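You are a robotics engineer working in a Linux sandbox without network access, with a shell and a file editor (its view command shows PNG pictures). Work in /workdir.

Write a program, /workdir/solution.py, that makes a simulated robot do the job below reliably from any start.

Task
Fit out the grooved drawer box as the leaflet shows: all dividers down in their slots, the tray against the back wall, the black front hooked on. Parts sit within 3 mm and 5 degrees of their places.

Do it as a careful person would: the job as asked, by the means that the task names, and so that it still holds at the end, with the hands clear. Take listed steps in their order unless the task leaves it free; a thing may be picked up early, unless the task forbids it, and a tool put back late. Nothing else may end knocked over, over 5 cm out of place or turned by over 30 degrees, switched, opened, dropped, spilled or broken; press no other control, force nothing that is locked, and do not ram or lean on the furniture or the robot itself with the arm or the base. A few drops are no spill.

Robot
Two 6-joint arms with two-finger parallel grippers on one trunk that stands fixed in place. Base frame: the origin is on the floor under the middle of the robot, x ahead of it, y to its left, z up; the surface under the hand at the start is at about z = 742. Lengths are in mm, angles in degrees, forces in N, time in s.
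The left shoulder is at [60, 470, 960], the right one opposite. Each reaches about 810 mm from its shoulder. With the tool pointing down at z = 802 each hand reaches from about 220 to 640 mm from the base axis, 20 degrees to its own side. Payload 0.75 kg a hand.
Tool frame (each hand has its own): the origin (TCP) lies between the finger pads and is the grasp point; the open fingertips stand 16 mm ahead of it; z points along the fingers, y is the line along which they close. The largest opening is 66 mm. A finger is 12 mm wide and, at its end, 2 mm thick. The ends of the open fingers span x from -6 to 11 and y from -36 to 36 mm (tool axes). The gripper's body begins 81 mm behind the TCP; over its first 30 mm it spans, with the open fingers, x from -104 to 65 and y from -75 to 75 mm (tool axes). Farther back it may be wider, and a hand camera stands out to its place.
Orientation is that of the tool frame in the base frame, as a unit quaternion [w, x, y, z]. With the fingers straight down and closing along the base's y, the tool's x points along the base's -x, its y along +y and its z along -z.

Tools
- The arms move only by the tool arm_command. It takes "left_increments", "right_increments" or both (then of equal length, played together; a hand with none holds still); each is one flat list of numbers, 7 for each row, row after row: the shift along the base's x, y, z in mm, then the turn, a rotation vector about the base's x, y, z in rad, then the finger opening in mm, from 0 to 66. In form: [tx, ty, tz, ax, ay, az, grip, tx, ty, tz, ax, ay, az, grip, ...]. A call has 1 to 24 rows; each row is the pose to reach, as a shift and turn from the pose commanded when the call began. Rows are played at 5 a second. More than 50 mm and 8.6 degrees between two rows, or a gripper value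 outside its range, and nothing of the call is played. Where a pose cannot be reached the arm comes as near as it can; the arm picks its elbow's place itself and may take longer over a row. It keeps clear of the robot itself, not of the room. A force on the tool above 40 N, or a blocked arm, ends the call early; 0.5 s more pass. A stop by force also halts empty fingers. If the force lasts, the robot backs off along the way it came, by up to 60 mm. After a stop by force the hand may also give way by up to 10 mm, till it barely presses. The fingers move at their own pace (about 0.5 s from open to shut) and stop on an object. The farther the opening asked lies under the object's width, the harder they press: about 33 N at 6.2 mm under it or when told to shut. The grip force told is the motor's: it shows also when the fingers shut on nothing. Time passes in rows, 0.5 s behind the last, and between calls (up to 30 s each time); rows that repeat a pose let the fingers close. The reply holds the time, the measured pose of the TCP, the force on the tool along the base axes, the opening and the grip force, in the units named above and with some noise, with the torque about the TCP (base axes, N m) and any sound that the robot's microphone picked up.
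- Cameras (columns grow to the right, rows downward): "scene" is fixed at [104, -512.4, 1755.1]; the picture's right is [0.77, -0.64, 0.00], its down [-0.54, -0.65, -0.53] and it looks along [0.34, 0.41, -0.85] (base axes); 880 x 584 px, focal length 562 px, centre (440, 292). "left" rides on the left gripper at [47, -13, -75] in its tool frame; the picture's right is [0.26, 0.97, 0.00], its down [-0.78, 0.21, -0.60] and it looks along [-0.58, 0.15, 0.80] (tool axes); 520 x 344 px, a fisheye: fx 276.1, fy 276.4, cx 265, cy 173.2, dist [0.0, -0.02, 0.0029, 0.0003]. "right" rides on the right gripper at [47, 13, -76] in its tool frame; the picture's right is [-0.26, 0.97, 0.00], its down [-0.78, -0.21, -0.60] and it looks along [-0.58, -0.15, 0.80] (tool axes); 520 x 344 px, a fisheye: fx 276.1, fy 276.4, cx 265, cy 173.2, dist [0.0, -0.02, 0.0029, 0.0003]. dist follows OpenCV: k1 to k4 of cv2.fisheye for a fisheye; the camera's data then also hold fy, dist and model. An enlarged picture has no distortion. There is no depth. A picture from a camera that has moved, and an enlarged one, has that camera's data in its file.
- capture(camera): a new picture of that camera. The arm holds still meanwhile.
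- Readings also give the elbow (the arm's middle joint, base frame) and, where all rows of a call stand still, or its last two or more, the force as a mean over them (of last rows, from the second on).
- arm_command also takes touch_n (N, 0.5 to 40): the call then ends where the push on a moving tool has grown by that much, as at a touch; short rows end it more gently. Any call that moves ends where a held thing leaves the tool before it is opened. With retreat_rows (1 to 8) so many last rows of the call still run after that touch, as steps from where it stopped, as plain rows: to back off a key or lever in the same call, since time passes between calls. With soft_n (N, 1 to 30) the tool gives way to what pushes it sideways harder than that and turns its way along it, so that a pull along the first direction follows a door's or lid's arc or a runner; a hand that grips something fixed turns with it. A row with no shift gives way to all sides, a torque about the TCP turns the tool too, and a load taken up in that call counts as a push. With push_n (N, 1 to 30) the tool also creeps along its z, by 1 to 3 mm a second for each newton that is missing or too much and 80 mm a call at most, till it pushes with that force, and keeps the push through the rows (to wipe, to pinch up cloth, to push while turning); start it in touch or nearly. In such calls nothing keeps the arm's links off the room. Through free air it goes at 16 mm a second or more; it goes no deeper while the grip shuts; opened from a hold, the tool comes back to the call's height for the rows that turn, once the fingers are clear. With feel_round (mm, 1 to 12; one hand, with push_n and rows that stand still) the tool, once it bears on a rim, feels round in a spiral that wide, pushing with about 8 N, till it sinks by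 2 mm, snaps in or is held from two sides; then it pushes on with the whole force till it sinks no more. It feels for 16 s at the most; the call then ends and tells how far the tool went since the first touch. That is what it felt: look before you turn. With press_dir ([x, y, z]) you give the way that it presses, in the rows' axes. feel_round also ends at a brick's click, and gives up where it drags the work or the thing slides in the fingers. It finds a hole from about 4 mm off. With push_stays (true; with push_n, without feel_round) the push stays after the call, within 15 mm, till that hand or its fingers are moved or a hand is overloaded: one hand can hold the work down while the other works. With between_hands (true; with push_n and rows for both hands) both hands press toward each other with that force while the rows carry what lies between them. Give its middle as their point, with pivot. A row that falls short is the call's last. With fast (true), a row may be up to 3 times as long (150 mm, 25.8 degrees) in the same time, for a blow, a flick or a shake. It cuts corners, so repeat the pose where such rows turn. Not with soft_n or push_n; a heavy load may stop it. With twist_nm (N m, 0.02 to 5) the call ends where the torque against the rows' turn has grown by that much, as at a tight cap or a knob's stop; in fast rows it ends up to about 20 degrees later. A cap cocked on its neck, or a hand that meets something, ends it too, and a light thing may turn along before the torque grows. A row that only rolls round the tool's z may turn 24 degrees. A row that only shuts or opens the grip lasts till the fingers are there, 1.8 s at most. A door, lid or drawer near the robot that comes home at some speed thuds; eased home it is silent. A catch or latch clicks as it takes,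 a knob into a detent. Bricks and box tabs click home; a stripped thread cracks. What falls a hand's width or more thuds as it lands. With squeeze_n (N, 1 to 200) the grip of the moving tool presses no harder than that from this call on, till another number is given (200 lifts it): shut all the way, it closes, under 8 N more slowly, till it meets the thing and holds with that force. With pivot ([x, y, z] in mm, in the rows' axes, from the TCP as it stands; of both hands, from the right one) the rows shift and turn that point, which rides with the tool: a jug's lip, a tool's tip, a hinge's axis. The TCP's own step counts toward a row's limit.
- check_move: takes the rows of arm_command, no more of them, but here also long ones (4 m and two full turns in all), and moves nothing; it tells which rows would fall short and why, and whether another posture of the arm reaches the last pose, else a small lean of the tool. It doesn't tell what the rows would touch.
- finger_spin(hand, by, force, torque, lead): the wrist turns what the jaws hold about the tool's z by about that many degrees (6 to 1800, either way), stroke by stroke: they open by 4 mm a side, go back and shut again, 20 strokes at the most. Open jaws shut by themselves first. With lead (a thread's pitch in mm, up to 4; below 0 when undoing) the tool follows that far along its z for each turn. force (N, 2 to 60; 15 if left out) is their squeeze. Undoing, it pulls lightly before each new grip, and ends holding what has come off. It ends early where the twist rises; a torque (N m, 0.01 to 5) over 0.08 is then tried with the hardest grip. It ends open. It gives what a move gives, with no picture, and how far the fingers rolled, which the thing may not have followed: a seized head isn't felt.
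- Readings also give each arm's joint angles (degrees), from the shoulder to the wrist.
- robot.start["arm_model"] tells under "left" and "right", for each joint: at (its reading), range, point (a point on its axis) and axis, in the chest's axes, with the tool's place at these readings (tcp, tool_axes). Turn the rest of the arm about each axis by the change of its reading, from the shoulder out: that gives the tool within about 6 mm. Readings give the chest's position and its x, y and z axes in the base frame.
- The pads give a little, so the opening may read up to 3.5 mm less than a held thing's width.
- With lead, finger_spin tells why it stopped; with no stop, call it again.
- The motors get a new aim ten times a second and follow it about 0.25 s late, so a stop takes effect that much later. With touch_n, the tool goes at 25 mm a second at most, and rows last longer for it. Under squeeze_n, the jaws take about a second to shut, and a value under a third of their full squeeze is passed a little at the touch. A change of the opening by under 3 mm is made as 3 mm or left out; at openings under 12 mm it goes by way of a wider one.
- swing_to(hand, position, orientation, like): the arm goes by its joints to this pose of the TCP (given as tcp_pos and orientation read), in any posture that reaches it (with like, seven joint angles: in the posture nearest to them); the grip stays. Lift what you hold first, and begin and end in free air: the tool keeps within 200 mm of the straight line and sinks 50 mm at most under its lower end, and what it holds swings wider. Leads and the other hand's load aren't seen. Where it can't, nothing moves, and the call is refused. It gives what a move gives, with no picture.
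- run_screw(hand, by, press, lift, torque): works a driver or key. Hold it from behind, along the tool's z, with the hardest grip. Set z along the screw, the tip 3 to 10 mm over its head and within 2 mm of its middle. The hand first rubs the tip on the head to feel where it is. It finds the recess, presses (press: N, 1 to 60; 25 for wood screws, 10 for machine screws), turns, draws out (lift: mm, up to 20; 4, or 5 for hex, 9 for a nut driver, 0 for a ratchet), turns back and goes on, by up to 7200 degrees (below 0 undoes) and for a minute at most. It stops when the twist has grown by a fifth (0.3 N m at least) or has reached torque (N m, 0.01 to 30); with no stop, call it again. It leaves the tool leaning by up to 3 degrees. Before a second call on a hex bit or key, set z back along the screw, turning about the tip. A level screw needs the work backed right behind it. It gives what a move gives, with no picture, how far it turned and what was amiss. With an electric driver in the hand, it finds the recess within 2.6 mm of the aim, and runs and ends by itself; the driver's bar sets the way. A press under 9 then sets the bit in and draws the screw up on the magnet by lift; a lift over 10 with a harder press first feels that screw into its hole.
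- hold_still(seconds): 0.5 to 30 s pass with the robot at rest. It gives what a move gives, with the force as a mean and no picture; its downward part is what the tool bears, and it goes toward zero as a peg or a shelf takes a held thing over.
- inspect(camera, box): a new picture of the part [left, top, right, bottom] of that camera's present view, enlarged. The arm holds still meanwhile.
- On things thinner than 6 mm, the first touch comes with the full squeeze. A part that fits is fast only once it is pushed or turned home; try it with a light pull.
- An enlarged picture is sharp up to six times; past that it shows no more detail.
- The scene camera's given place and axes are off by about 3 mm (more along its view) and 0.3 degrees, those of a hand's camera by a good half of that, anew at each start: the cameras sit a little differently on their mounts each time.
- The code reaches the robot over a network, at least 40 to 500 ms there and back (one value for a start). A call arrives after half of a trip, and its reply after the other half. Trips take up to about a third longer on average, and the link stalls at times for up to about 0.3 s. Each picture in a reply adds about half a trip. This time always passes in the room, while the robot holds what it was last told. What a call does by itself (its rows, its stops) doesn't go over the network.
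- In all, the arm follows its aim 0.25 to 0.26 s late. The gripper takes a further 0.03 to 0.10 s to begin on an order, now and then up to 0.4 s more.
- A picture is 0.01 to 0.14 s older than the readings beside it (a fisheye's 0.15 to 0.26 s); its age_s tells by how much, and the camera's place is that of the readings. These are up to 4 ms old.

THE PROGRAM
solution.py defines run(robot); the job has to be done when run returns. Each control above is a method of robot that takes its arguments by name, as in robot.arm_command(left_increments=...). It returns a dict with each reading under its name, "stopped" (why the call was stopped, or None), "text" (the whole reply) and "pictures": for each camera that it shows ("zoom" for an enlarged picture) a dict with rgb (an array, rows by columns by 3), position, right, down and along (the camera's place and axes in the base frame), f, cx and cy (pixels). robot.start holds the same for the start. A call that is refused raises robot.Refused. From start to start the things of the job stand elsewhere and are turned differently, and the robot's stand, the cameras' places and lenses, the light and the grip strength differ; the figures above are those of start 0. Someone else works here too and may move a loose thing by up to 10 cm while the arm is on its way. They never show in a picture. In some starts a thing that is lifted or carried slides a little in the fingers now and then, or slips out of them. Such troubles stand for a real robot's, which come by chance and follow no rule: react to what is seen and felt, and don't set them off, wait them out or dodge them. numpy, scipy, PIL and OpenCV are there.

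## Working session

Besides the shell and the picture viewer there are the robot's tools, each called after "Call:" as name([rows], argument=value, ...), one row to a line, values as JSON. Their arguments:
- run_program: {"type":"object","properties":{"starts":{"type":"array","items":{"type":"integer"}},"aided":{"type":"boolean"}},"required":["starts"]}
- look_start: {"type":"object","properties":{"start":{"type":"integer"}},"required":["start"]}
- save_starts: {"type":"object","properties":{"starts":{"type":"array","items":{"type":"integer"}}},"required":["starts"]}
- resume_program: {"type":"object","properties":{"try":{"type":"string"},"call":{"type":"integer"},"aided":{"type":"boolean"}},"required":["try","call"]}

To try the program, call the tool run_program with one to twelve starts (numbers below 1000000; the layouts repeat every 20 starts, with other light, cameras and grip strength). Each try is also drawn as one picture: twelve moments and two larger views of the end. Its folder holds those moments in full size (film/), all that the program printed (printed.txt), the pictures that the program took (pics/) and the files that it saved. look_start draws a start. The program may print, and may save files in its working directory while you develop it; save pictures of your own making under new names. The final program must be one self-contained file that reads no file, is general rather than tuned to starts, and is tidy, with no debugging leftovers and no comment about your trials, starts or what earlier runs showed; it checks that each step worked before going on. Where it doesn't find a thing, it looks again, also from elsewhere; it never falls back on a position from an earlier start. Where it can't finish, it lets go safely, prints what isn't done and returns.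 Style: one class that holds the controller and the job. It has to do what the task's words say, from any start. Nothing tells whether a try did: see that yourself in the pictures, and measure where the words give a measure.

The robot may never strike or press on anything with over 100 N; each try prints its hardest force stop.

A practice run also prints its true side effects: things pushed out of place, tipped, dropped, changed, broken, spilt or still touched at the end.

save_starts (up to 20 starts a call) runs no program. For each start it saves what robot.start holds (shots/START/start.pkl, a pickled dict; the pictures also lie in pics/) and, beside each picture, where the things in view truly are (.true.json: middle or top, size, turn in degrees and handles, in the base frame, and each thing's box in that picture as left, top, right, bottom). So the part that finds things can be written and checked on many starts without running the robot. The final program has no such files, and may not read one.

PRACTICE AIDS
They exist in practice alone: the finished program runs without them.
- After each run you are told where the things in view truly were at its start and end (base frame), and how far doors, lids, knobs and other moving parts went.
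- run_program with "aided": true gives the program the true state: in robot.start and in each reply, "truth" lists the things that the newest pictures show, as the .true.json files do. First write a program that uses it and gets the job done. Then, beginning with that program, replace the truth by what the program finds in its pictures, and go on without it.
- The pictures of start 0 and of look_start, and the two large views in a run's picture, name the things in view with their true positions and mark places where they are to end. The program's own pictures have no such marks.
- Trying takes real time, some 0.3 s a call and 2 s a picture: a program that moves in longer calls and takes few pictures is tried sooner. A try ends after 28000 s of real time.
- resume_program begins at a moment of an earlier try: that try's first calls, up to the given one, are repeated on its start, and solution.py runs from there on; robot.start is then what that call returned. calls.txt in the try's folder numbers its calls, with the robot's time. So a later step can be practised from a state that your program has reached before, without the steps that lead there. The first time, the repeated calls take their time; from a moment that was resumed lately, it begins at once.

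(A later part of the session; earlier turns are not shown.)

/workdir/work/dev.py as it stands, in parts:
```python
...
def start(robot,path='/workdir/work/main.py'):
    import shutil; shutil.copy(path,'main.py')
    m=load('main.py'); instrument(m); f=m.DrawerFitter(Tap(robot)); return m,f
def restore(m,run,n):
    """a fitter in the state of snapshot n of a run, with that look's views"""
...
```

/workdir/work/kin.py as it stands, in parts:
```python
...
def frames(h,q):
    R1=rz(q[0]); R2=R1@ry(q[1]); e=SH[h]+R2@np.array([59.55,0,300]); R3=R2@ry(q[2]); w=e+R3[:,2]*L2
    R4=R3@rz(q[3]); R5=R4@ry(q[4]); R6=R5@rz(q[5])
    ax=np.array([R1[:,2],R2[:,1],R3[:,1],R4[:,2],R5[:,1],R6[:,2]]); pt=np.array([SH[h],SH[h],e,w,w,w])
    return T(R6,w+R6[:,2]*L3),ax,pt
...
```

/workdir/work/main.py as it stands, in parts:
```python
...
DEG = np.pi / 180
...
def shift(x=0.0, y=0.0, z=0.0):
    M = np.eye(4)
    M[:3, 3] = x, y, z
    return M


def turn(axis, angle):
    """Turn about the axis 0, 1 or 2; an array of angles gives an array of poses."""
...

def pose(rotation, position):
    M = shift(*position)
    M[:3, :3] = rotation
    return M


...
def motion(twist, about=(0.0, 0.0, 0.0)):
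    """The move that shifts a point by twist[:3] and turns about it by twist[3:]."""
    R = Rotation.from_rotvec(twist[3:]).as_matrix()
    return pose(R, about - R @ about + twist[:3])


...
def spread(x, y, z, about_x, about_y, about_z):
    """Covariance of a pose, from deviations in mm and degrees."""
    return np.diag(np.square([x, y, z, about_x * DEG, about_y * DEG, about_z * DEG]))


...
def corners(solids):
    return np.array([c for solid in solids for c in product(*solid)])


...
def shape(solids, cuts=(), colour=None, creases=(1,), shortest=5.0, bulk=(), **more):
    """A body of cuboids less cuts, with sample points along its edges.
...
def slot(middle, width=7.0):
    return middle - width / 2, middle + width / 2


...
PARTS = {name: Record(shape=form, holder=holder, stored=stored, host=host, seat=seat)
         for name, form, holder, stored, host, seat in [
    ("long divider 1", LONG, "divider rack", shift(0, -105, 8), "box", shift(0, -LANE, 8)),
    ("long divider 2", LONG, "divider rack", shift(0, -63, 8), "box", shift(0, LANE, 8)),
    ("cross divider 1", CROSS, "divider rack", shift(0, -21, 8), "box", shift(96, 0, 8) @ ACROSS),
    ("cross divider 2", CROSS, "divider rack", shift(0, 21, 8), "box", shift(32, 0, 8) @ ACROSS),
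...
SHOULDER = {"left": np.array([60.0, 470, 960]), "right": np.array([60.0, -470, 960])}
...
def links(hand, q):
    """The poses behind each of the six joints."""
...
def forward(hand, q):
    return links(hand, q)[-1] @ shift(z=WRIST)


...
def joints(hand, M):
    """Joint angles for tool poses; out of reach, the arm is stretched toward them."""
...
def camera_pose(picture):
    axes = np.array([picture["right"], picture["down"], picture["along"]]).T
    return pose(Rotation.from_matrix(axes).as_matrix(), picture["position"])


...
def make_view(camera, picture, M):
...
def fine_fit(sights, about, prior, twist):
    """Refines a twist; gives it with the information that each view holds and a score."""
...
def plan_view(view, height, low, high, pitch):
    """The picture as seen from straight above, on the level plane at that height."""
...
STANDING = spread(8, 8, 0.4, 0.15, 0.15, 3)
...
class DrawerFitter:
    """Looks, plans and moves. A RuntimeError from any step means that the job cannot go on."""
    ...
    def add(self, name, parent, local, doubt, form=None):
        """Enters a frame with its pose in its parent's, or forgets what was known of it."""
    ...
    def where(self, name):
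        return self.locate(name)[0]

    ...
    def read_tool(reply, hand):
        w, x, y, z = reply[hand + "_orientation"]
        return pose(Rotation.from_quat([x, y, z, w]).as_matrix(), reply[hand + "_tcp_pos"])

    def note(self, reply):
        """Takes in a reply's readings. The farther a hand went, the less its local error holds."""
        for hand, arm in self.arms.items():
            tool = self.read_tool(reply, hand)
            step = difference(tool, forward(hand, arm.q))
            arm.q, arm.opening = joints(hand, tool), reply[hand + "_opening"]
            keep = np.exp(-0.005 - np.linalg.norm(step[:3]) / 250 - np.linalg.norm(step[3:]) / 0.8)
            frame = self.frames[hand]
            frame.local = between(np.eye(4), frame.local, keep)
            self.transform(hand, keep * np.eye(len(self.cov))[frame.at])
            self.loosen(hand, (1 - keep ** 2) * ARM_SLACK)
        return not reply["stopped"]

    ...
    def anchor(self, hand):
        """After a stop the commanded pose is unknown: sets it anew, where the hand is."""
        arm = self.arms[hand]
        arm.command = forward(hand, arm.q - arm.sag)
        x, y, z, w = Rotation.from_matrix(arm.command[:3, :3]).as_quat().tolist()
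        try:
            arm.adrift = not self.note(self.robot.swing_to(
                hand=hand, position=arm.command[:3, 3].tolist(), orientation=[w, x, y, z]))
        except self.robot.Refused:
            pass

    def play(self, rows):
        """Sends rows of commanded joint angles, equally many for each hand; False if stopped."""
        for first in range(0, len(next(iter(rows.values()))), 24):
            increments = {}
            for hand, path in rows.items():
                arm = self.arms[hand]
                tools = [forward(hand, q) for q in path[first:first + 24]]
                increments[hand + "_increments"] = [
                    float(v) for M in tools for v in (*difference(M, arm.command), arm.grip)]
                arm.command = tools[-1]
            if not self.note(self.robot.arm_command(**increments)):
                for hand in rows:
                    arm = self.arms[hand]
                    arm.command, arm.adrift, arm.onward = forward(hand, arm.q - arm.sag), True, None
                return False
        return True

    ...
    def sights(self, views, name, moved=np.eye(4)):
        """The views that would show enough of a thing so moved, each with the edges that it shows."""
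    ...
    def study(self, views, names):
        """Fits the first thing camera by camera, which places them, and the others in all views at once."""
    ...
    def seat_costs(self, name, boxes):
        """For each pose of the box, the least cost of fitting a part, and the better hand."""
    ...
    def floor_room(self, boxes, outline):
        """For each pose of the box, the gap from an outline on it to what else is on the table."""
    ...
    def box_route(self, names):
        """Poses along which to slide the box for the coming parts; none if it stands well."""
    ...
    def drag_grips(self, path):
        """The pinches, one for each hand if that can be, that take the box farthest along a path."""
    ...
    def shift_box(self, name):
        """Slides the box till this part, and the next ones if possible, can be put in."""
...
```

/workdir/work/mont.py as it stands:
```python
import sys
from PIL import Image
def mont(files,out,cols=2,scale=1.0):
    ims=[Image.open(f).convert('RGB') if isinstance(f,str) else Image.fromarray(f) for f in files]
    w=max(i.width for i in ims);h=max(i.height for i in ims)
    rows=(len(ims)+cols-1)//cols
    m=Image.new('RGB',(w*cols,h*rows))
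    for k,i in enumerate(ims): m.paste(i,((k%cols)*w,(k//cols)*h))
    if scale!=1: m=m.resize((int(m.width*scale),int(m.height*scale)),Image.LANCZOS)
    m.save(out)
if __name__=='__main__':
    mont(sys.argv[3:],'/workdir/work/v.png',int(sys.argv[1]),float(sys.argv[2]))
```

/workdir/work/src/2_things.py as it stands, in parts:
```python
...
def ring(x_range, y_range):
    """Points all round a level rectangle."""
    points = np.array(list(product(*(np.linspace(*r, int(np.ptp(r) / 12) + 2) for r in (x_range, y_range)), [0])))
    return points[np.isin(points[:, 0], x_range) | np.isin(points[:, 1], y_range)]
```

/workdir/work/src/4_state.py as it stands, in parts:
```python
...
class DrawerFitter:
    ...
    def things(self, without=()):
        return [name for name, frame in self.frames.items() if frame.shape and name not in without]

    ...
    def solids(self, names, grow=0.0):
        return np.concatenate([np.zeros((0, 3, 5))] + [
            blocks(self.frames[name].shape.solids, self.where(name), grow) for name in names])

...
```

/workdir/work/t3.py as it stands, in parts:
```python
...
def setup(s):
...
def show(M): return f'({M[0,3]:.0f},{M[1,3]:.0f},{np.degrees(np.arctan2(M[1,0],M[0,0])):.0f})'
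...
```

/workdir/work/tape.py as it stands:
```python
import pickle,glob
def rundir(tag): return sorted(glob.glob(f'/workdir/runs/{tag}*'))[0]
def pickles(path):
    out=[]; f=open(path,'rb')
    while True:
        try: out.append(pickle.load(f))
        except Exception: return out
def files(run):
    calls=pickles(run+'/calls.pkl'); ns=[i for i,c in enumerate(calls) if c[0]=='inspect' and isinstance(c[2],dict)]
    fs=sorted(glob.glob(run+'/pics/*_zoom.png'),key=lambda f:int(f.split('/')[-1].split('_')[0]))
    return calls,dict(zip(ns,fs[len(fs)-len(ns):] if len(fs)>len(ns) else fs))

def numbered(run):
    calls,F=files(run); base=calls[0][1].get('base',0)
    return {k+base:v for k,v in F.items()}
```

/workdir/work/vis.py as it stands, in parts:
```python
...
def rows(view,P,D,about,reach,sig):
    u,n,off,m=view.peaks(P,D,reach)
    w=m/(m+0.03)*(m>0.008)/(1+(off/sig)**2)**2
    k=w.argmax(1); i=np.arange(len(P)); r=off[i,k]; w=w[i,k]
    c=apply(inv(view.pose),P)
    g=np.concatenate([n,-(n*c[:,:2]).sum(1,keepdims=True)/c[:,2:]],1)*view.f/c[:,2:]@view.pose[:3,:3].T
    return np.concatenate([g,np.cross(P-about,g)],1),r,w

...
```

```bash
cd /workdir/work; cat > sagfit.py <<'E'
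import sys,tape,dev,numpy as np,re
m=dev.load('main.py'); D=m.DEG
W={'front':4,'tray':1.4}
for tag in sys.argv[1:]:
    run=tape.rundir(tag); calls=tape.pickles(run+'/calls.pkl')
    marks=[(int(a),b) for a,b in re.findall(r'^\[(\d+) t\d+\] (insert .*|pick .*|drag .*|shift_box.*)$',open(run+'/log.txt').read(),re.M)]
    cmd={h:None for h in m.HANDS}; last={h:m.joints(h,m.DrawerFitter.read_tool(calls[0][2],h)) for h in m.HANDS}; rows={h:[] for h in m.HANDS}
    for n,(name,kw,r) in enumerate(calls):
        if not isinstance(r,dict) or 'left_tcp_pos' not in r: continue
        mark=[b for a,b in marks if a<n][-1:] or ['']
        for h in m.HANDS:
            q=m.joints(h,m.DrawerFitter.read_tool(r,h))
            if name=='swing_to' and kw['hand']==h:
                w,x,y,z=kw['orientation']; cmd[h]=m.pose(m.Rotation.from_quat([x,y,z,w]).as_matrix(),kw['position'])
            if name=='arm_command' and h+'_increments' in kw and cmd[h] is not None:
                inc=np.reshape(kw[h+'_increments'],(-1,7)); T=[m.motion(v[:6],cmd[h][:3,3])@cmd[h] for v in inc]; cmd[h]=T[-1]
                Q=m.joints(h,np.array(T))
                if len(Q)>=5 and len(Q)<24 and np.abs(Q[-2]-Q[-3]).max()<.8*D and np.abs(Q[-1]-Q[-2]).max()>.05*D and 'drag' not in mark[0]:
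                    way=np.sign(Q[-3]-Q[-1])*(np.abs(Q[-3]-Q[-1])>.03*D)
                    load=W.get(mark[0].split()[1],0) if mark[0].startswith('insert') and mark[0].endswith(h) and 'divider' not in mark[0] and r[h+'_opening']<20 else 0
                    L=m.links(h,q); tip=m.forward(h,q)[:3,3]; wr=L[4][:3,3]
                    out=lambda p:(p-m.SHOULDER[h])@L[0][:3,0]/1000
                    rows[h].append(np.r_[(q-Q[-1])/D,way,load,out(tip),out(tip)-out(L[2][:3,3]),out(tip)-out(wr),out(wr)])
            last[h]=q
    for h in m.HANDS:
        R=np.array(rows[h])
        for j,arm in (1,13),(2,14),(4,15):
            X=np.c_[np.ones(len(R)),R[:,arm]-(.5,.3,0)[(1,2,4).index(j)],R[:,12]*R[:,arm],-R[:,6+j]]
            w=np.ones(len(R))
            for _ in range(8):
                c=np.linalg.lstsq(X*w[:,None],R[:,j]*w,rcond=None)[0]; e=R[:,j]-X@c; w=1/np.sqrt(1+(e/.25)**2)
            print(tag,h,'joint',j,'n',len(R),(R[:,12]>0).sum(),'const,reach,load,fric',c,'mad',round(1.48*np.median(np.abs(e)),2))
E
python3 sagfit.py 016_start23 016_start20
```

```text
016_start23 left joint 1 n 75 0 const,reach,load,fric [1.14 2.   0.   0.05] mad 0.12
016_start23 left joint 2 n 75 0 const,reach,load,fric [ 0.5  -0.52  0.    0.08] mad 0.22
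016_start23 left joint 4 n 75 0 const,reach,load,fric [-0.03 -0.24  0.    0.05] mad 0.19
016_start23 right joint 1 n 54 22 const,reach,load,fric [1.16 1.09 0.13 0.  ] mad 0.14
016_start23 right joint 2 n 54 22 const,reach,load,fric [0.5  1.21 0.28 0.08] mad 0.21
016_start23 right joint 4 n 54 22 const,reach,load,fric [-0.06  1.06 -0.34  0.01] mad 0.17
016_start20 left joint 1 n 80 0 const,reach,load,fric [1.18 0.95 0.   0.15] mad 0.13
016_start20 left joint 2 n 80 0 const,reach,load,fric [0.58 2.43 0.   0.1 ] mad 0.14
016_start20 left joint 4 n 80 0 const,reach,load,fric [-0.03  0.27  0.    0.06] mad 0.18
016_start20 right joint 1 n 41 10 const,reach,load,fric [1.36 1.53 0.19 0.3 ] mad 0.24
016_start20 right joint 2 n 41 10 const,reach,load,fric [ 0.33  0.44  0.24 -0.04] mad 0.19
016_start20 right joint 4 n 41 10 const,reach,load,fric [ 0.08  1.08  2.17 -0.01] mad 0.19
```

```bash
cd /workdir/work; cat crop.py fits.py; grep "#.*front" ../runs/016_start20/log.txt | tail -32 | cut -c1-110
```

```text
"""python3 crop.py RUN x0 y0 x1 y1 scale n1 n2 ... [-fit]"""
import sys,pickle,glob,numpy as np,cv2
from PIL import Image
from mont import mont
import tape
a=sys.argv[1:]; fit='-fit' in a
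if fit: a.remove('-fit')
run=glob.glob(f'/workdir/runs/{a[0]}*')[0]; x0,y0,x1,y1=map(int,a[1:5]); sc=float(a[5]); F=tape.numbered(run)
recs=[]; f=open(run+'/fits/all.pkl','rb')
while True:
    try: recs.append(pickle.load(f))
    except EOFError: break
ims=[]
for n in map(int,a[6:]):
    im=np.array(Image.open(F[n]).convert('RGB'))[y0:y1,x0:x1]; im=np.clip((im/255.)**.75*255,0,255).astype(np.uint8)
    im=cv2.resize(im,None,fx=sc,fy=sc,interpolation=cv2.INTER_CUBIC); best={}
    for r in recs:
        if r[0]==n and r[5]>best.get(r[1],[0]*6)[5]: best[r[1]]=r
    for r in (best.values() if fit else []):
        for p,q,w in zip(*r[2:5]): cv2.line(im,tuple(np.rint(((p-(x0,y0)+.5)*sc-.5)*16).astype(int)),tuple(np.rint(((q-(x0,y0)+.5)*sc-.5)*16).astype(int)),(0,255,255) if w>.4 else (255,0,255),1,cv2.LINE_AA,4)
    cv2.putText(im,f'#{n}',(4,14),0,.45,(255,255,255),1); ims.append(im)
mont(ims,'/workdir/work/v.png',min(3,len(ims)))
"""python3 fits.py RUN n1 n2 ... [-c cols] [-s scale] [-raw]"""
import sys,pickle,glob,numpy as np,cv2
from PIL import Image
from mont import mont
a=sys.argv[1:]; cols=3; sc=1.0; raw='-raw' in a
if raw: a.remove('-raw')
if '-c' in a: i=a.index('-c'); cols=int(a[i+1]); del a[i:i+2]
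if '-s' in a: i=a.index('-s'); sc=float(a[i+1]); del a[i:i+2]
run=glob.glob(f'/workdir/runs/{a[0]}*')[0]; recs=[]
f=open(run+'/fits/all.pkl','rb')
while True:
    try: recs.append(pickle.load(f))
    except EOFError: break
import tape; F=tape.numbered(run)
ims=[]
for n in map(int,a[1:]):
    im=np.array(Image.open(F[n]).convert('RGB')); im=np.clip((im/255.)**.75*255,0,255).astype(np.uint8)
    im=cv2.resize(im,None,fx=sc,fy=sc,interpolation=cv2.INTER_CUBIC if sc>1 else cv2.INTER_AREA); best={}
    for r in recs:
        if r[0]==n and r[5]>best.get(r[1],[0]*6)[5]: best[r[1]]=r
    for r in ([] if raw else best.values()):
        for p,q,w in zip(*r[2:5]): cv2.line(im,tuple(np.rint(((p+.5)*sc-.5)*16).astype(int)),tuple(np.rint(((q+.5)*sc-.5)*16).astype(int)),(0,255,255) if w>.4 else (255,0,255),1,cv2.LINE_AA,4)
    cv2.putText(im,f'#{n} '+' '.join(f'{k[:5]} {r[5]:.2f}' for k,r in best.items()),(4,14),0,.45,(255,255,255),1); ims.append(im)
mont(ims,'/workdir/work/v.png',min(cols,len(ims)))
    #14s front holder: 0.79 n108 d[-6.5  1.9 -0. ][-0.   0.   1.3]
    #14s front holder: 0.45 n144 d[ 6.6 -2.1 -0. ][-0.  -0.   1.3]
    #705s front holder: 0.88 n108 d[-0.   0.1 -0. ][-0. -0.  0.]
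    #706r front holder: 0.40 n83 d[-0.4 -0.3  0.1][0.1 0.  0.3]
    #706r front holder wide: 0.40 n69 d[-2.9 -1.3  0.2][ 0.2  0.  -0.1]
    #705s #706r front: 0.63 n177 d[ 0.2 -0.2  0.2][-0. -0. -0.]
    #718l front: 0.57 n128 d[ 1.1  0.3 -1.1][-0.2 -0.3 -0. ]
    #718l front wide: 0.57 n128 d[ 0.7  0.5 -0.9][-0.2 -0.2 -0. ]
    #720l #721l #722s front: 0.45 n214 d[-1.1 -1.4 -0.3][-0.6  0.4  0.1]
    #720l #721l #722s front wide: 0.44 n214 d[-1.4 -1.3 -0.4][-0.6  0.6  0.1]
    #725l #726l #727s front: 0.48 n214 d[ 0.3 -0.3 -0.3][-0.1 -0.1 -0.1]
    #725l #726l #727s front wide: 0.48 n213 d[ 0.2 -0.4 -0.5][-0.1 -0.  -0.1]
    #731l #732l #733s front: 0.46 n208 d[-0.3 -0.9 -0.4][-0.4  0.1 -0. ]
    #731l #732l #733s front wide: 0.45 n209 d[-0.4 -1.  -0.3][-0.5  0.1  0. ]
    #736l #737l #738s front: 0.51 n197 d[-0.  -0.2  0.2][-0.  -0.3 -0.1]
    #736l #737l #738s front wide: 0.53 n197 d[-0.1 -0.2  0.2][-0.1 -0.3 -0.1]
    #742l #743l #744s front: 0.61 n245 d[-0.3 -0.  -0.4][-0.1  0.1  0.1]
```

```bash
cd /workdir/work; python3 fits.py 016_start20 725 726 742 743 -c 2 -s 1.4
```

```text
(no output)
```

View /workdir/work/v.png

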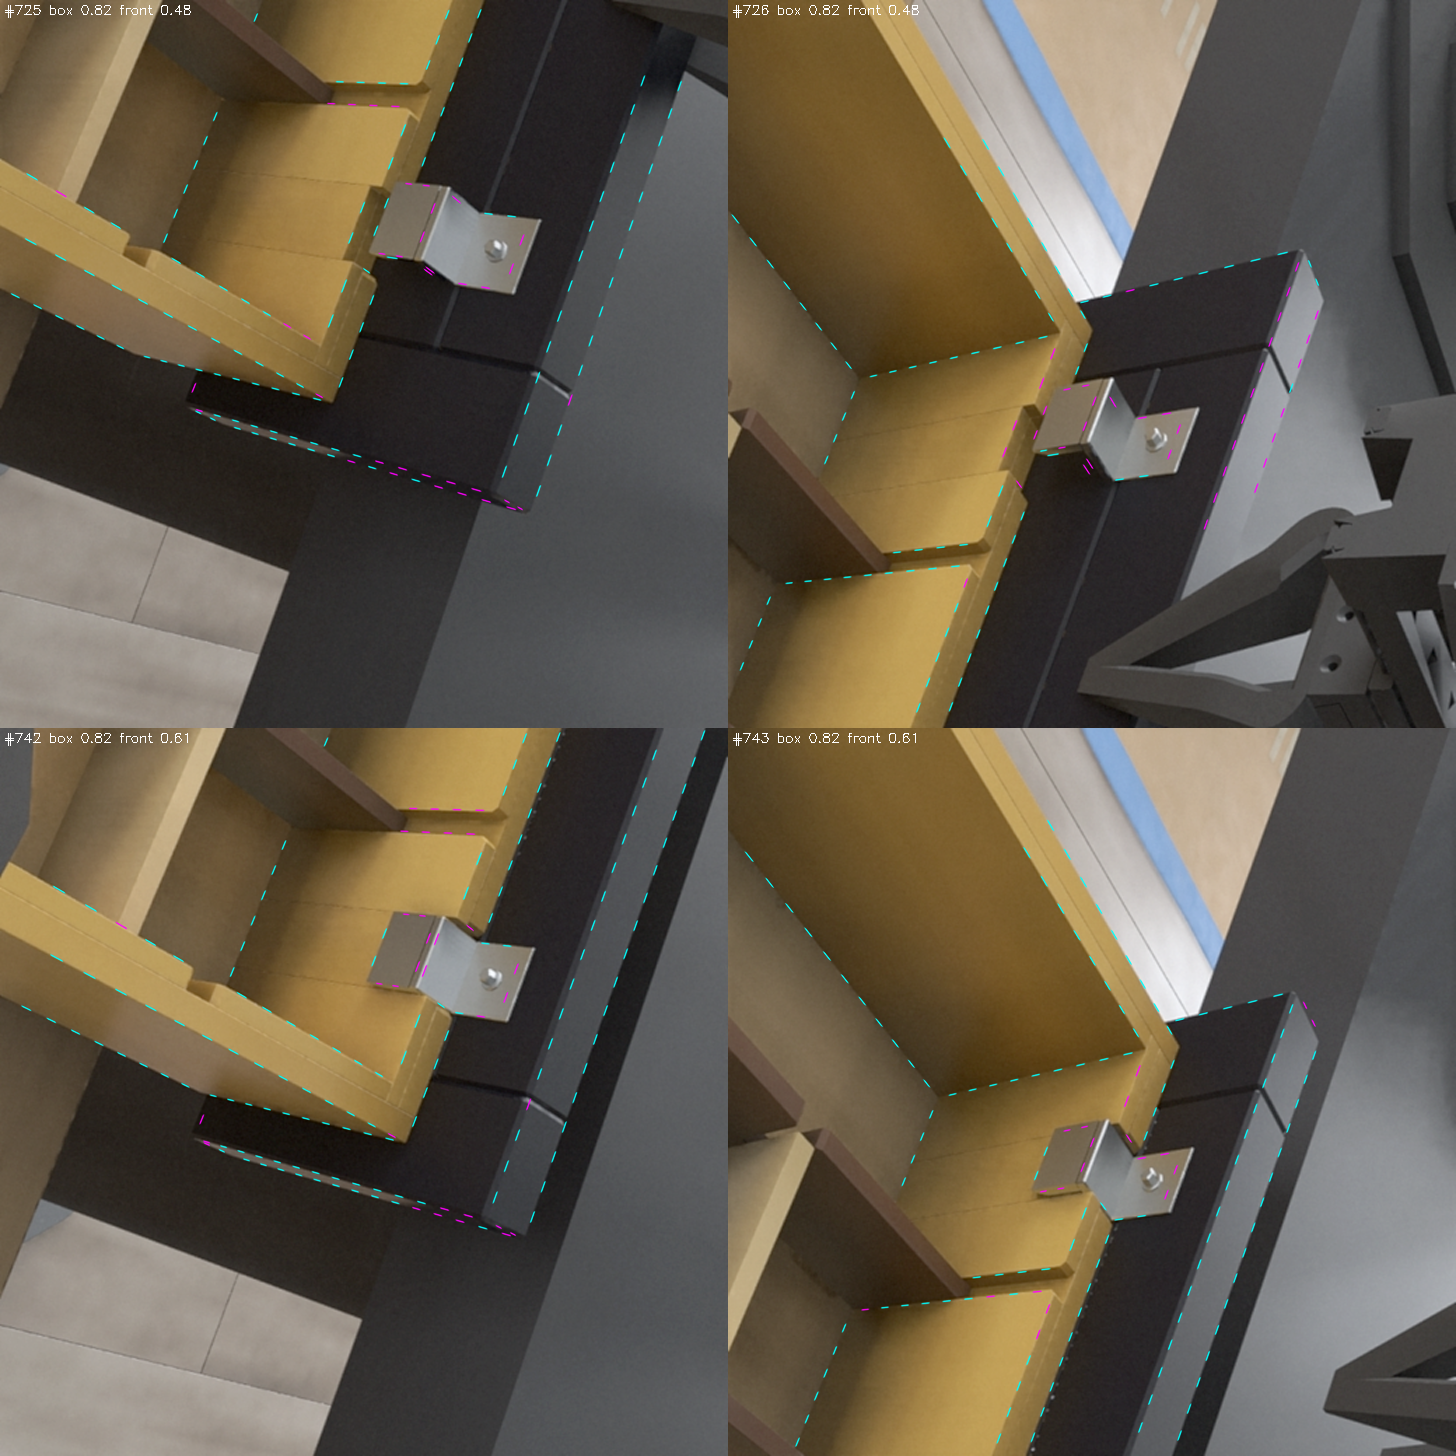

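```bash
cd /workdir/work; ls ../runs/016_start20/fits | sed 's/s//;s/.pkl//' | sort -n | tail -9 | tr '\n' ' '; ls ../runs/016_start23/fits | sed 's/s//;s/.pkl//' | sort -n | tail -22 | tr '\n' ' '; cat > ff.py <<'E'
import dev,numpy as np
m=dev.load('main.py')
S=[]
for run,ns in (('016_start20',(720,725,731,736,742)),('016_start23',(617,622,647,691,701,707))):
    for n in ns:
        try: f,views,names=dev.restore(m,run,n)
        except Exception as e: print(run,n,e); continue
        f.rest=lambda:None; f.study(views,names); S.append((f,views))
P=dict(t=8.3,H=114.5,L=135,pt=1.7,top=101,under=79,th=2,y=24.5,leg=65,w=20,x=75)
def make(P):
    t,u,th,y=P['t'],P['under'],P['th'],P['y']
    return m.shape([[-P['L'],P['L'],-t,t,0,P['H']]]+[[*m.slot(x,P['w']),*r] for x in (-P['x'],P['x']) for r in ([t,t+P['pt'],u+th,P['top']],[t,y,u,u+th],[y-th,y,P['leg'],u+th])],[], 'black',bulk=[-14,14,-32,-8,43,71],sided=True)
def score(P):
    sh=make(P); out=[]
    for f,views in S:
        f.frames['front'].shape=sh; M=f.where('front'); s=f.sights([v for v in views if v.camera!='scene'],'front')
        if s: out.append(m.fine_fit(s,M[:3,3],m.spread(1.5,1.5,1.5,.7,.7,.7),np.zeros(6)).score)
    return np.mean(out)
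best=score(P); print(best)
for step in 1.5,1,.5,.25:
    for k in P:
        for d in step,-step:
            while True:
                Q={**P,k:P[k]+d}
                if min(Q['pt'],Q['th'])<.9: break
                s=score(Q)
                if s>best+.0005: best,P=s,Q
                else: break
    print(step,round(best,3),{k:round(v,2) for k,v in P.items()})
E
python3 ff.py
```

```text
695 700 705 718 720 725 731 736 742 587 591 596 603 615 617 622 627 632 637 642 647 652 657 662 667 672 677 691 696 701 707 0.5370990849801308
1.5 0.561 {'t': 8.3, 'H': 114.5, 'L': 135, 'pt': 1.7, 'top': 101, 'under': 79, 'th': 2, 'y': 24.5, 'leg': 69.5, 'w': 20, 'x': 75}
1 0.602 {'t': 8.3, 'H': 114.5, 'L': 135, 'pt': 1.7, 'top': 101, 'under': 79, 'th': 3, 'y': 25.5, 'leg': 66.5, 'w': 20, 'x': 75}
0.5 0.659 {'t': 8.3, 'H': 115.0, 'L': 135, 'pt': 1.7, 'top': 101.5, 'under': 79, 'th': 3, 'y': 25.5, 'leg': 64.0, 'w': 20.5, 'x': 75}
0.25 0.67 {'t': 8.3, 'H': 115.0, 'L': 135, 'pt': 1.95, 'top': 101.5, 'under': 78.75, 'th': 3, 'y': 25.5, 'leg': 64.0, 'w': 20.5, 'x': 75}
```

```bash
cd /workdir/work; cat t3.py; time python3 t3.py 0 1 2 3 4 5 6 7 8 9 10 11 12 13 14 15 16 17 18 19 2>&1 | cut -c1-260
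```

```text
# offline planning test from the true layouts
import pickle,json,sys,time
from main import *
np.set_printoptions(precision=2,suppress=True,linewidth=200)
LEAF=dict(enumerate([700,725,780,700,730,697,742,660,722,612,655,652,772,735,648,745,720,652,655,752]))
MATC=dict(enumerate([490,490,540,495,495,440,500,445,500,450,445,445,548,500,440,495,500,445,445,500]))
class R: pass
def setup(s):
    r=R(); r.start=pickle.load(open(f'../shots/{s}/start.pkl','rb')); f=DrawerFitter(r)
    t={}
    for c in ('scene','left','right'):
        for x in json.load(open(f'../shots/{s}/pics/000_{c}.true.json'))['things']:
            if x['centre'] not in [y['centre'] for y in t.get(x['name'],[])]: t.setdefault(x['name'],[]).append(x)
    P=lambda x,z,a=0:shift(*x['centre'][:2],z)@turn(2,(x['yaw']+a)*DEG)
    f.enter('box',P(t['grooved drawer box'][0],742)); f.enter('tray',P(t['top tray'][0],740,90)); f.enter('front holder',P(t['hook-on drawer front'][0],740,-90))
    l=min(t['long divider'],key=lambda x:x['centre'][1]); f.enter('divider rack',P(l,740)@shift(0,105))
    l=max(t['tray divider'],key=lambda x:x['centre'][1]); f.enter('small holder',P(l,740)@shift(0,-22))
    f.mat_edge=MATC[s]-140
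    f.fixtures=np.concatenate([f.fixtures,blocks(cuboids([[0,200,-250,250,0,130],[45,200,-250,250,130,270]]),shift(LEAF[s]-3,-50,740))])
    return f
def show(M): return f'({M[0,3]:.0f},{M[1,3]:.0f},{np.degrees(np.arctan2(M[1,0],M[0,0])):.0f})'
if __name__=='__main__':
  for s in map(int,sys.argv[1:]):
    f=setup(s); out=[show(f.where('box'))]; t0=time.time()
    try:
      for k,name in enumerate(PARTS):
        for i in range(6):
            path=f.box_route(list(PARTS)[k:])
            if not path: break
            n,p=f.drag_grips(path); f.add('box',None,path[n-1],STANDING); out.append(f'>{len(p)}h{show(path[n-1])}r{f.floor_room(np.array(path[:n]*20),ring((-172,172),(-122,122))).min():.0f}')
        o=f.choose(name); tip=(o.grip@FINGERTIP)[:3,3]
        out.append(f'{name[0]}{o.hand[0].upper()}{tip[0]:.0f}/{np.degrees(np.arcsin(o.grip[0,2])):.0f}:{o.cost:.1f}')
        f.add(name,PARTS[name].host,PARTS[name].seat,PLAY); f.done.append(name)
    except RuntimeError as e: out.append(str(e))
    print(s,' '.join(out),f'{time.time()-t0:.0f}s',flush=True)
0 (495,-35,-90) >2h(387,25,-110)r13 lL0/0:0.2 lL-12/10:0.8 cL-56/10:0.6 cL0/10:0.1 sL21/0:0.8 sL-28/0:0.2 >2h(411,-95,0)r20 tR0/-10:0.6 tR-7/20:1.1 tR0/10:0.1 fR0/0:0.1 14s
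1 (489,36,65) >2h(393,36,75)r37 lL12/-10:0.4 lL0/0:0.1 cL0/0:0.0 cL0/0:0.0 sL-28/10:0.4 sL21/-10:0.6 >2h(417,-60,-5)r18 tR0/-10:0.2 tR0/40:2.2 tR-7/10:0.3 fR0/0:0.1 15s
2 (559,-80,-76) >2h(427,28,-106)r10 the box has no place where the long divider 1 can be put in 3s
3 (491,-2,-173) >2h(407,58,-173)r20 lL-12/0:0.3 lL12/-10:0.2 cL0/0:0.1 cL0/0:0.1 sL21/0:0.5 sL-28/20:1.0 >2h(395,-50,167)r20 tR0/0:0.0 tR0/0:0.1 tR0/0:0.1 fR0/30:1.6 14s
4 (506,45,170) >2h(410,45,-170)r27 lL0/0:0.0 lL12/-20:0.6 cL0/0:0.0 cL0/0:0.0 sL21/0:0.7 sL-35/20:0.8 >2h(410,-51,160)r26 tR0/0:0.0 tR14/-10:1.0 tR0/0:0.3 fR0/30:1.7 13s
5 (437,-45,-177) >2h(377,39,-177)r18 lL-76/-10:1.4 lL12/-10:0.2 cL0/0:0.1 cL0/0:0.1 sL21/0:0.6 sL-28/20:0.8 >2h(365,-69,103)r18 tR0/0:0.1 tR-7/0:0.3 tR0/20:0.8 fR0/0:1.0 15s
6 (495,-35,-90) >2h(399,37,-170)r24 lL0/0:0.2 lL12/-20:0.6 cL0/0:0.0 cL0/0:0.0 sL21/0:0.7 sL-28/20:0.8 >2h(399,-59,160)r16 tR0/0:0.0 tR0/0:0.2 tR0/0:0.2 fR0/20:1.2 13s
7 (446,-140,-177) >2h(386,40,-177)r25 lL0/0:0.0 lL12/-10:0.2 cL0/0:0.1 cL0/0:0.1 sL21/0:0.6 sL-35/20:0.9 >2h(398,-92,163)r18 tR0/0:0.0 tR0/0:0.1 tR0/0:0.1 fR0/20:1.0 14s
8 (496,-34,63) >2h(400,62,-177)r22 lL0/0:0.0 lL0/-10:0.2 cL0/0:0.0 cL0/0:0.0 sL21/0:0.7 sL-28/20:0.7 >2h(400,-82,-67)r20 tR0/10:1.0 tR-7/0:0.2 tR0/0:0.1 fR0/-30:1.0 14s
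9 (445,-35,-90) >2h(373,37,-110)r19 lL0/0:0.2 lL0/10:0.4 cL0/20:0.5 cL-14/0:0.1 sL21/0:0.7 sL21/0:0.1 tR0/0:0.1 tR7/0:0.1 tR0/0:0.0 >2h(361,-47,-80)r6 fR0/-50:4.3 13s
10 (446,59,5) lL-12/20:0.5 lL0/0:0.0 cL56/-20:1.6 cL7/-10:0.4 sL-28/10:0.4 sL21/0:0.7 >2h(422,-109,-5)r18 tR0/0:0.6 tR0/20:0.8 tR0/10:0.1 fR0/0:0.1 14s
11 (476,-121,-86) >2h(368,-13,-176)r8 lL-52/-10:1.3 lL12/-30:1.3 cL0/0:0.1 cL-14/0:0.2 sL21/0:0.5 sL-28/30:2.1 >2h(380,-145,174)r8 tR0/0:0.0 tR0/0:0.1 tR0/0:0.1 fR0/20:0.8 21s
12 (550,35,60) >2h(442,119,20)r16 lL52/10:1.1 lL0/0:0.1 cL0/-10:0.2 cL0/0:0.0 sL-28/0:0.2 sL21/0:0.9 >2h(442,-73,-0)r6 tR0/-20:0.7 tR0/40:2.2 tR0/20:1.0 fR0/0:0.1 17s
13 (507,81,-168) >2h(411,81,-158)r26 lL0/0:0.1 lL0/-10:0.3 cL0/0:0.0 cL0/0:0.0 sL21/0:0.9 sL-28/10:0.3 tR-8/20:1.0 tR0/0:0.0 >2h(423,9,-23)r26 >2h(423,-39,-3)r32 tR-7/20:1.0 fR0/0:0.1 15s
14 (447,-89,3) >2h(351,7,83)r18 lL0/-10:1.1 lL0/0:0.1 cL0/0:0.0 cL0/0:0.0 sL-35/10:0.6 sL28/-10:2.1 >2h(351,-65,93)r21 tR0/0:0.1 tR0/10:0.3 tR0/20:0.9 fR0/10:0.8 15s
15 (517,-114,-175) >2h(385,18,175)r16 lL-64/-30:2.2 lL12/-10:0.4 cL-14/0:0.2 cL-7/0:0.1 sL-35/-10:0.8 sL-28/30:1.9 >2h(409,-102,145)r16 tR0/10:0.1 tR0/0:0.2 tR0/0:0.2 fR0/10:0.7 14s
16 (495,11,170) >2h(399,59,-170)r24 lL0/0:0.0 lL12/-10:0.2 cL0/0:0.0 cL0/0:0.0 sL21/0:0.7 sL-21/20:0.6 >2h(411,-49,160)r24 tR-8/0:0.1 tR0/0:0.2 tR0/-10:0.3 fR0/30:1.4 15s
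17 (459,-69,-55) >2h(363,3,-105)r-12 lL12/0:0.2 lL-12/10:0.6 cL-56/20:1.3 cL-7/10:0.2 sL21/0:0.7 sL-28/0:0.2 >2h(411,-93,-65)r18 tR0/0:0.7 tR7/-20:0.6 tR0/0:0.2 fR0/-20:0.5 14s
18 (448,-3,-173) >2h(388,33,-173)r18 lL0/0:0.0 lL0/-20:0.5 cL0/0:0.0 cL0/0:0.1 sL21/0:0.6 sL-21/20:0.9 >2h(376,-75,107)r22 tR0/0:0.1 tR0/0:0.2 tR-7/20:0.8 fR0/0:0.9 16s
19 (502,31,177) >2h(406,79,-173)r27 lL0/0:0.0 lL12/0:0.1 cL0/0:0.1 cL0/0:0.1 sL21/0:0.6 sL-42/10:0.8 >2h(394,-53,157)r8 tR0/0:0.0 tR0/0:0.1 tR0/0:0.2 fR0/20:0.9 17s
real	4m45.835s
user	4m38.896s
sys	0m6.966s
```

```bash
cd /workdir/work; cat > pv.py <<'E'
import sys,pickle
from t3 import *
from mont import mont
ims=[]
for s in map(int,sys.argv[1:]):
    f=setup(s); p=f.robot.start['pictures']['scene']; v=make_view('scene',p,camera_pose(p))
    pts,rgb=plan_view(v,740,(100,-620),(900,620),2.0); im=np.ascontiguousarray(np.clip(rgb*1.3,0,255).astype(np.uint8))
    for b in np.concatenate([f.fixtures[1:],f.solids(f.things())]):
        P=(corners([np.c_[-b[:,4],b[:,4]]])-b[:,3])@b[:,:3]
        cv2.polylines(im,[cv2.convexHull(np.int32((P[:,:2]-(100,-620))/2))],True,(0,255,255),1)
    for x in 200,300,400: cv2.line(im,((x-100)//2,0),((x-100)//2,30),(255,0,0),1); cv2.line(im,((x-100)//2,590),((x-100)//2,620),(255,0,0),1)
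    im=np.ascontiguousarray(im[::-1]); cv2.putText(im,str(s),(4,44),0,.7,(255,255,255),2); ims.append(im)
mont(ims,'v.png',3)
E
python3 pv.py 2 17 9 11 12 19
```

```text
(no output)
```

View /workdir/work/v.png

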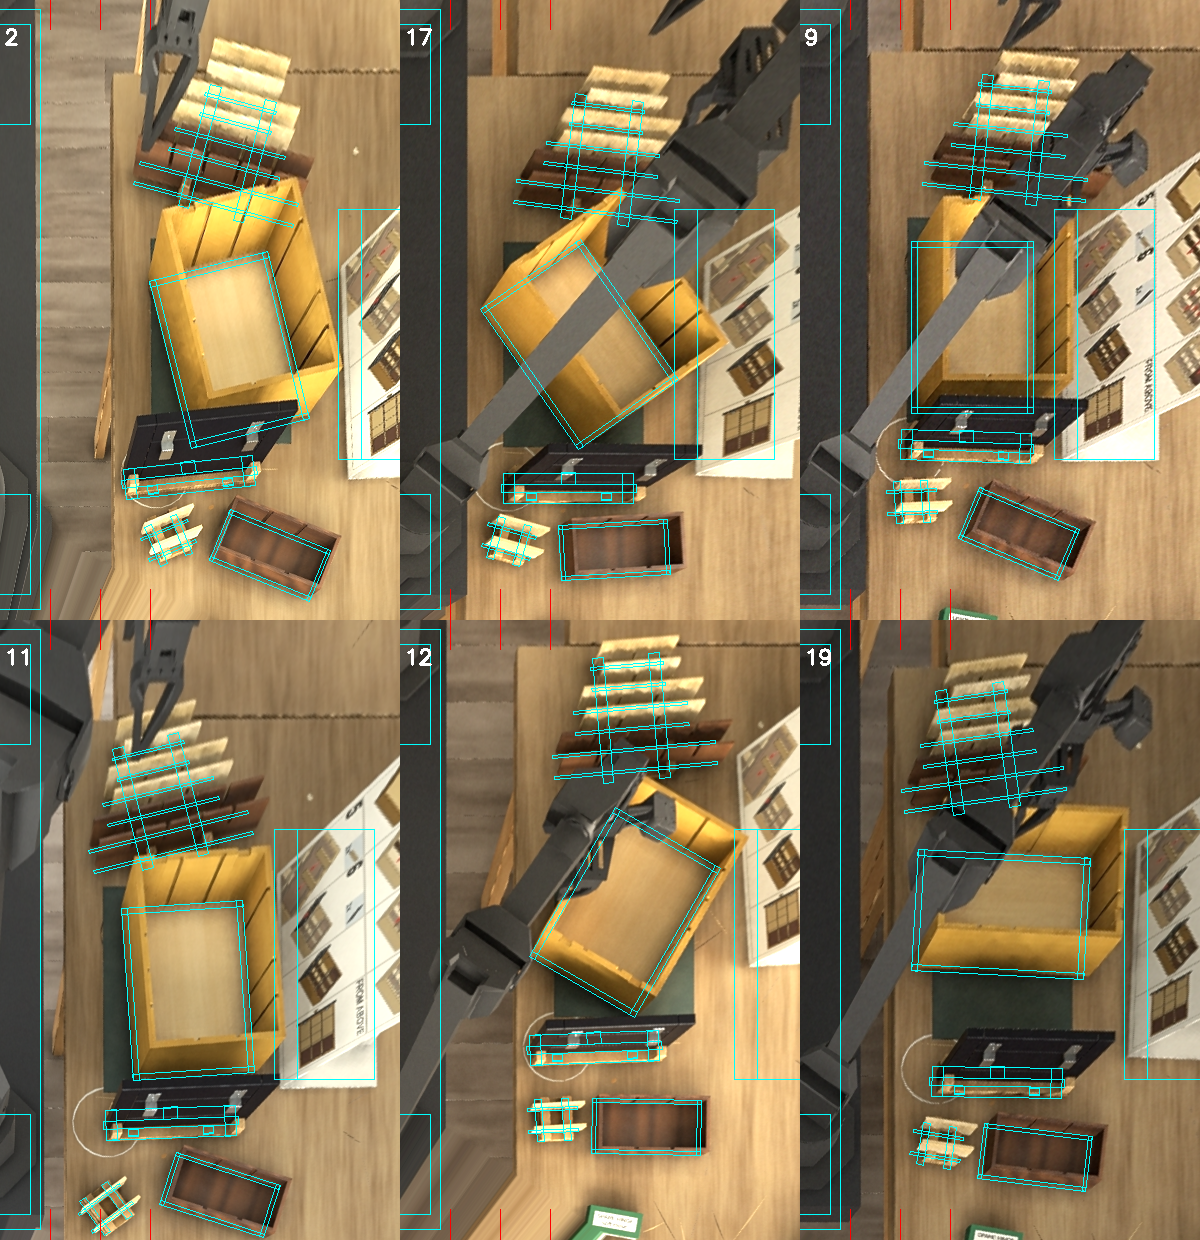

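```bash
cd /workdir/work; cat > t4.py <<'E'
from t3 import *
f=setup(int(sys.argv[1]))
for name in sys.argv[2:]:
    xs,ys,ws=np.arange(380,470,15),np.arange(-60,121,20),np.arange(0,360,10)
    B=np.array([shift(x,y,742)@turn(2,w*DEG) for x in xs for y in ys for w in ws])
    c,h=f.seat_costs(name,B); room=f.floor_room(B,ring((-172,172),(-122,122)))
    c=np.where(room>4,c,np.inf).reshape(len(xs),len(ys),-1)
    print(name,h,'ys',ys)
    for x,r in zip(xs,c): print(x,' '.join(f'{v.min():4.1f}@{ws[v.argmin()]:3d}' for v in r))
path=f.box_route(list(PARTS)); print([show(M) for M in path]); print(f.drag_grips(path)[0])
E
python3 t4.py 2 "long divider 1" "long divider 2" "short divider 1" "short divider 2"
```

```text
long divider 1 left ys [-60 -40 -20   0  20  40  60  80 100 120]
380  0.4@260  0.1@270  0.1@170  0.0@190  0.0@170  0.0@170  0.0@170  0.0@170  inf@  0  inf@  0
395  0.5@150  0.3@160  0.1@260  0.0@210  0.0@170  0.0@150  0.0@150  0.0@150  inf@  0  inf@  0
410  0.5@280  0.4@140  0.1@270  0.1@150  0.0@200  0.0@160  0.0@150  0.0@150  inf@  0  inf@  0
425  0.6@280  0.5@130  0.3@270  0.1@170  0.0@200  0.0@180  0.0@160  0.0@160  inf@  0  inf@  0
440  1.0@130  0.5@150  0.4@150  0.2@270  0.1@170  0.0@180  0.0@170  0.0@160  inf@  0  inf@  0
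455  1.0@290  0.7@150  0.5@140  0.4@140  0.1@160  0.1@150  0.0@170  inf@  0  inf@  0  inf@  0
long divider 2 left ys [-60 -40 -20   0  20  40  60  80 100 120]
380  0.4@ 80  0.1@ 90  0.1@  0  0.0@ 10  0.0@  0  0.0@  0  0.0@  0  0.0@170  inf@  0  inf@  0
395  0.5@330  0.3@340  0.1@ 80  0.0@ 30  0.0@  0  0.0@  0  0.0@330  0.0@150  inf@  0  inf@  0
410  0.5@100  0.4@ 90  0.1@ 90  0.1@  0  0.0@ 20  0.0@  0  0.0@330  0.0@150  inf@  0  inf@  0
425  0.6@100  0.5@ 90  0.3@ 90  0.1@350  0.0@ 20  0.0@  0  0.0@340  0.0@340  inf@  0  inf@  0
440  1.0@100  0.5@330  0.4@ 90  0.2@ 90  0.1@  0  0.0@  0  0.0@350  0.0@340  inf@  0  inf@  0
455  1.0@110  0.7@330  0.5@ 90  0.4@  0  0.1@340  0.1@  0  0.0@350  inf@  0  inf@  0  inf@  0
short divider 1 left ys [-60 -40 -20   0  20  40  60  80 100 120]
380  0.2@240  0.1@240  0.1@240  0.1@190  0.1@170  0.1@170  0.1@170  0.1@170  inf@  0  inf@  0
395  0.4@240  0.1@240  0.1@210  0.1@200  0.1@180  0.1@170  0.1@160  0.1@150  inf@  0  inf@  0
410  0.7@240  0.2@240  0.1@230  0.1@210  0.1@190  0.1@180  0.1@170  0.1@160  inf@  0  inf@  0
425  1.1@230  0.4@240  0.1@240  0.1@230  0.1@200  0.1@180  0.1@170  0.1@340  inf@  0  inf@  0
440  1.4@230  0.7@240  0.2@240  0.1@240  0.1@250  0.3@  0  0.2@330  0.2@340  inf@  0  inf@  0
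455  2.0@230  1.1@240  0.4@240  0.2@250  0.1@250  0.3@350  0.3@340  inf@  0  inf@  0  inf@  0
short divider 2 left ys [-60 -40 -20   0  20  40  60  80 100 120]
380  0.1@  0  0.1@  0  0.1@  0  0.1@  0  0.1@  0  0.1@  0  0.1@  0  0.1@350  inf@  0  inf@  0
395  0.1@  0  0.1@  0  0.1@  0  0.1@  0  0.1@  0  0.1@  0  0.1@330  0.1@330  inf@  0  inf@  0
410  0.1@  0  0.1@  0  0.1@  0  0.1@  0  0.1@  0  0.1@  0  0.1@330  0.1@330  inf@  0  inf@  0
425  0.1@320  0.1@  0  0.1@  0  0.1@  0  0.1@  0  0.1@  0  0.1@330  0.1@340  inf@  0  inf@  0
440  0.1@340  0.1@  0  0.1@  0  0.1@  0  0.1@  0  0.1@  0  0.1@330  0.1@340  inf@  0  inf@  0
455  0.2@340  0.1@330  0.1@  0  0.1@  0  0.1@  0  0.1@  0  0.1@340  inf@  0  inf@  0  inf@  0
['(559,-80,-76)', '(547,-68,-77)', '(535,-59,-80)', '(523,-53,-82)', '(511,-44,-86)', '(499,-35,-90)', '(487,-29,-92)', '(475,-20,-96)', '(463,-8,-101)', '(451,4,-105)', '(439,16,-106)', '(427,28,-106)']
12
```

```bash
cd /workdir/work; cat > t5.py <<'E'
from t3 import *
f=setup(2)
path=f.box_route(list(PARTS)); f.add('box',None,path[-1],STANDING)
print(f.seat_costs('long divider 1',path[-1][None]), f.seat_costs('long divider 2',path[-1][None]))
import main
old=f.seat_costs
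def sc(n,b):
    r=old(n,b); print(n,len(b),np.isnan(r[0]).sum(),np.nanmin(r[0])); return r
f.seat_costs=sc
print(f.floor_room(np.array([path[-1]]*20),ring((-172,172),(-122,122)))[0])
try: print([show(M) for M in f.box_route(list(PARTS))])
except RuntimeError as e: print(e)
E
python3 t5.py
```

```text
(array([inf]), 'left') (array([1.11]), 'left')
10.3938
long divider 1 2408 0 inf
long divider 2 2408 0 0.0
cross divider 1 2408 0 0.0
cross divider 2 2408 0 0.0
short divider 1 2408 0 0.09
short divider 2 2408 0 0.09
tray 2408 0 0.11111111111111113
tray divider 1 2408 0 0.0
tray divider 2 2408 0 0.0
front 2408 0 0.0
the box has no place where the long divider 1 can be put in
```

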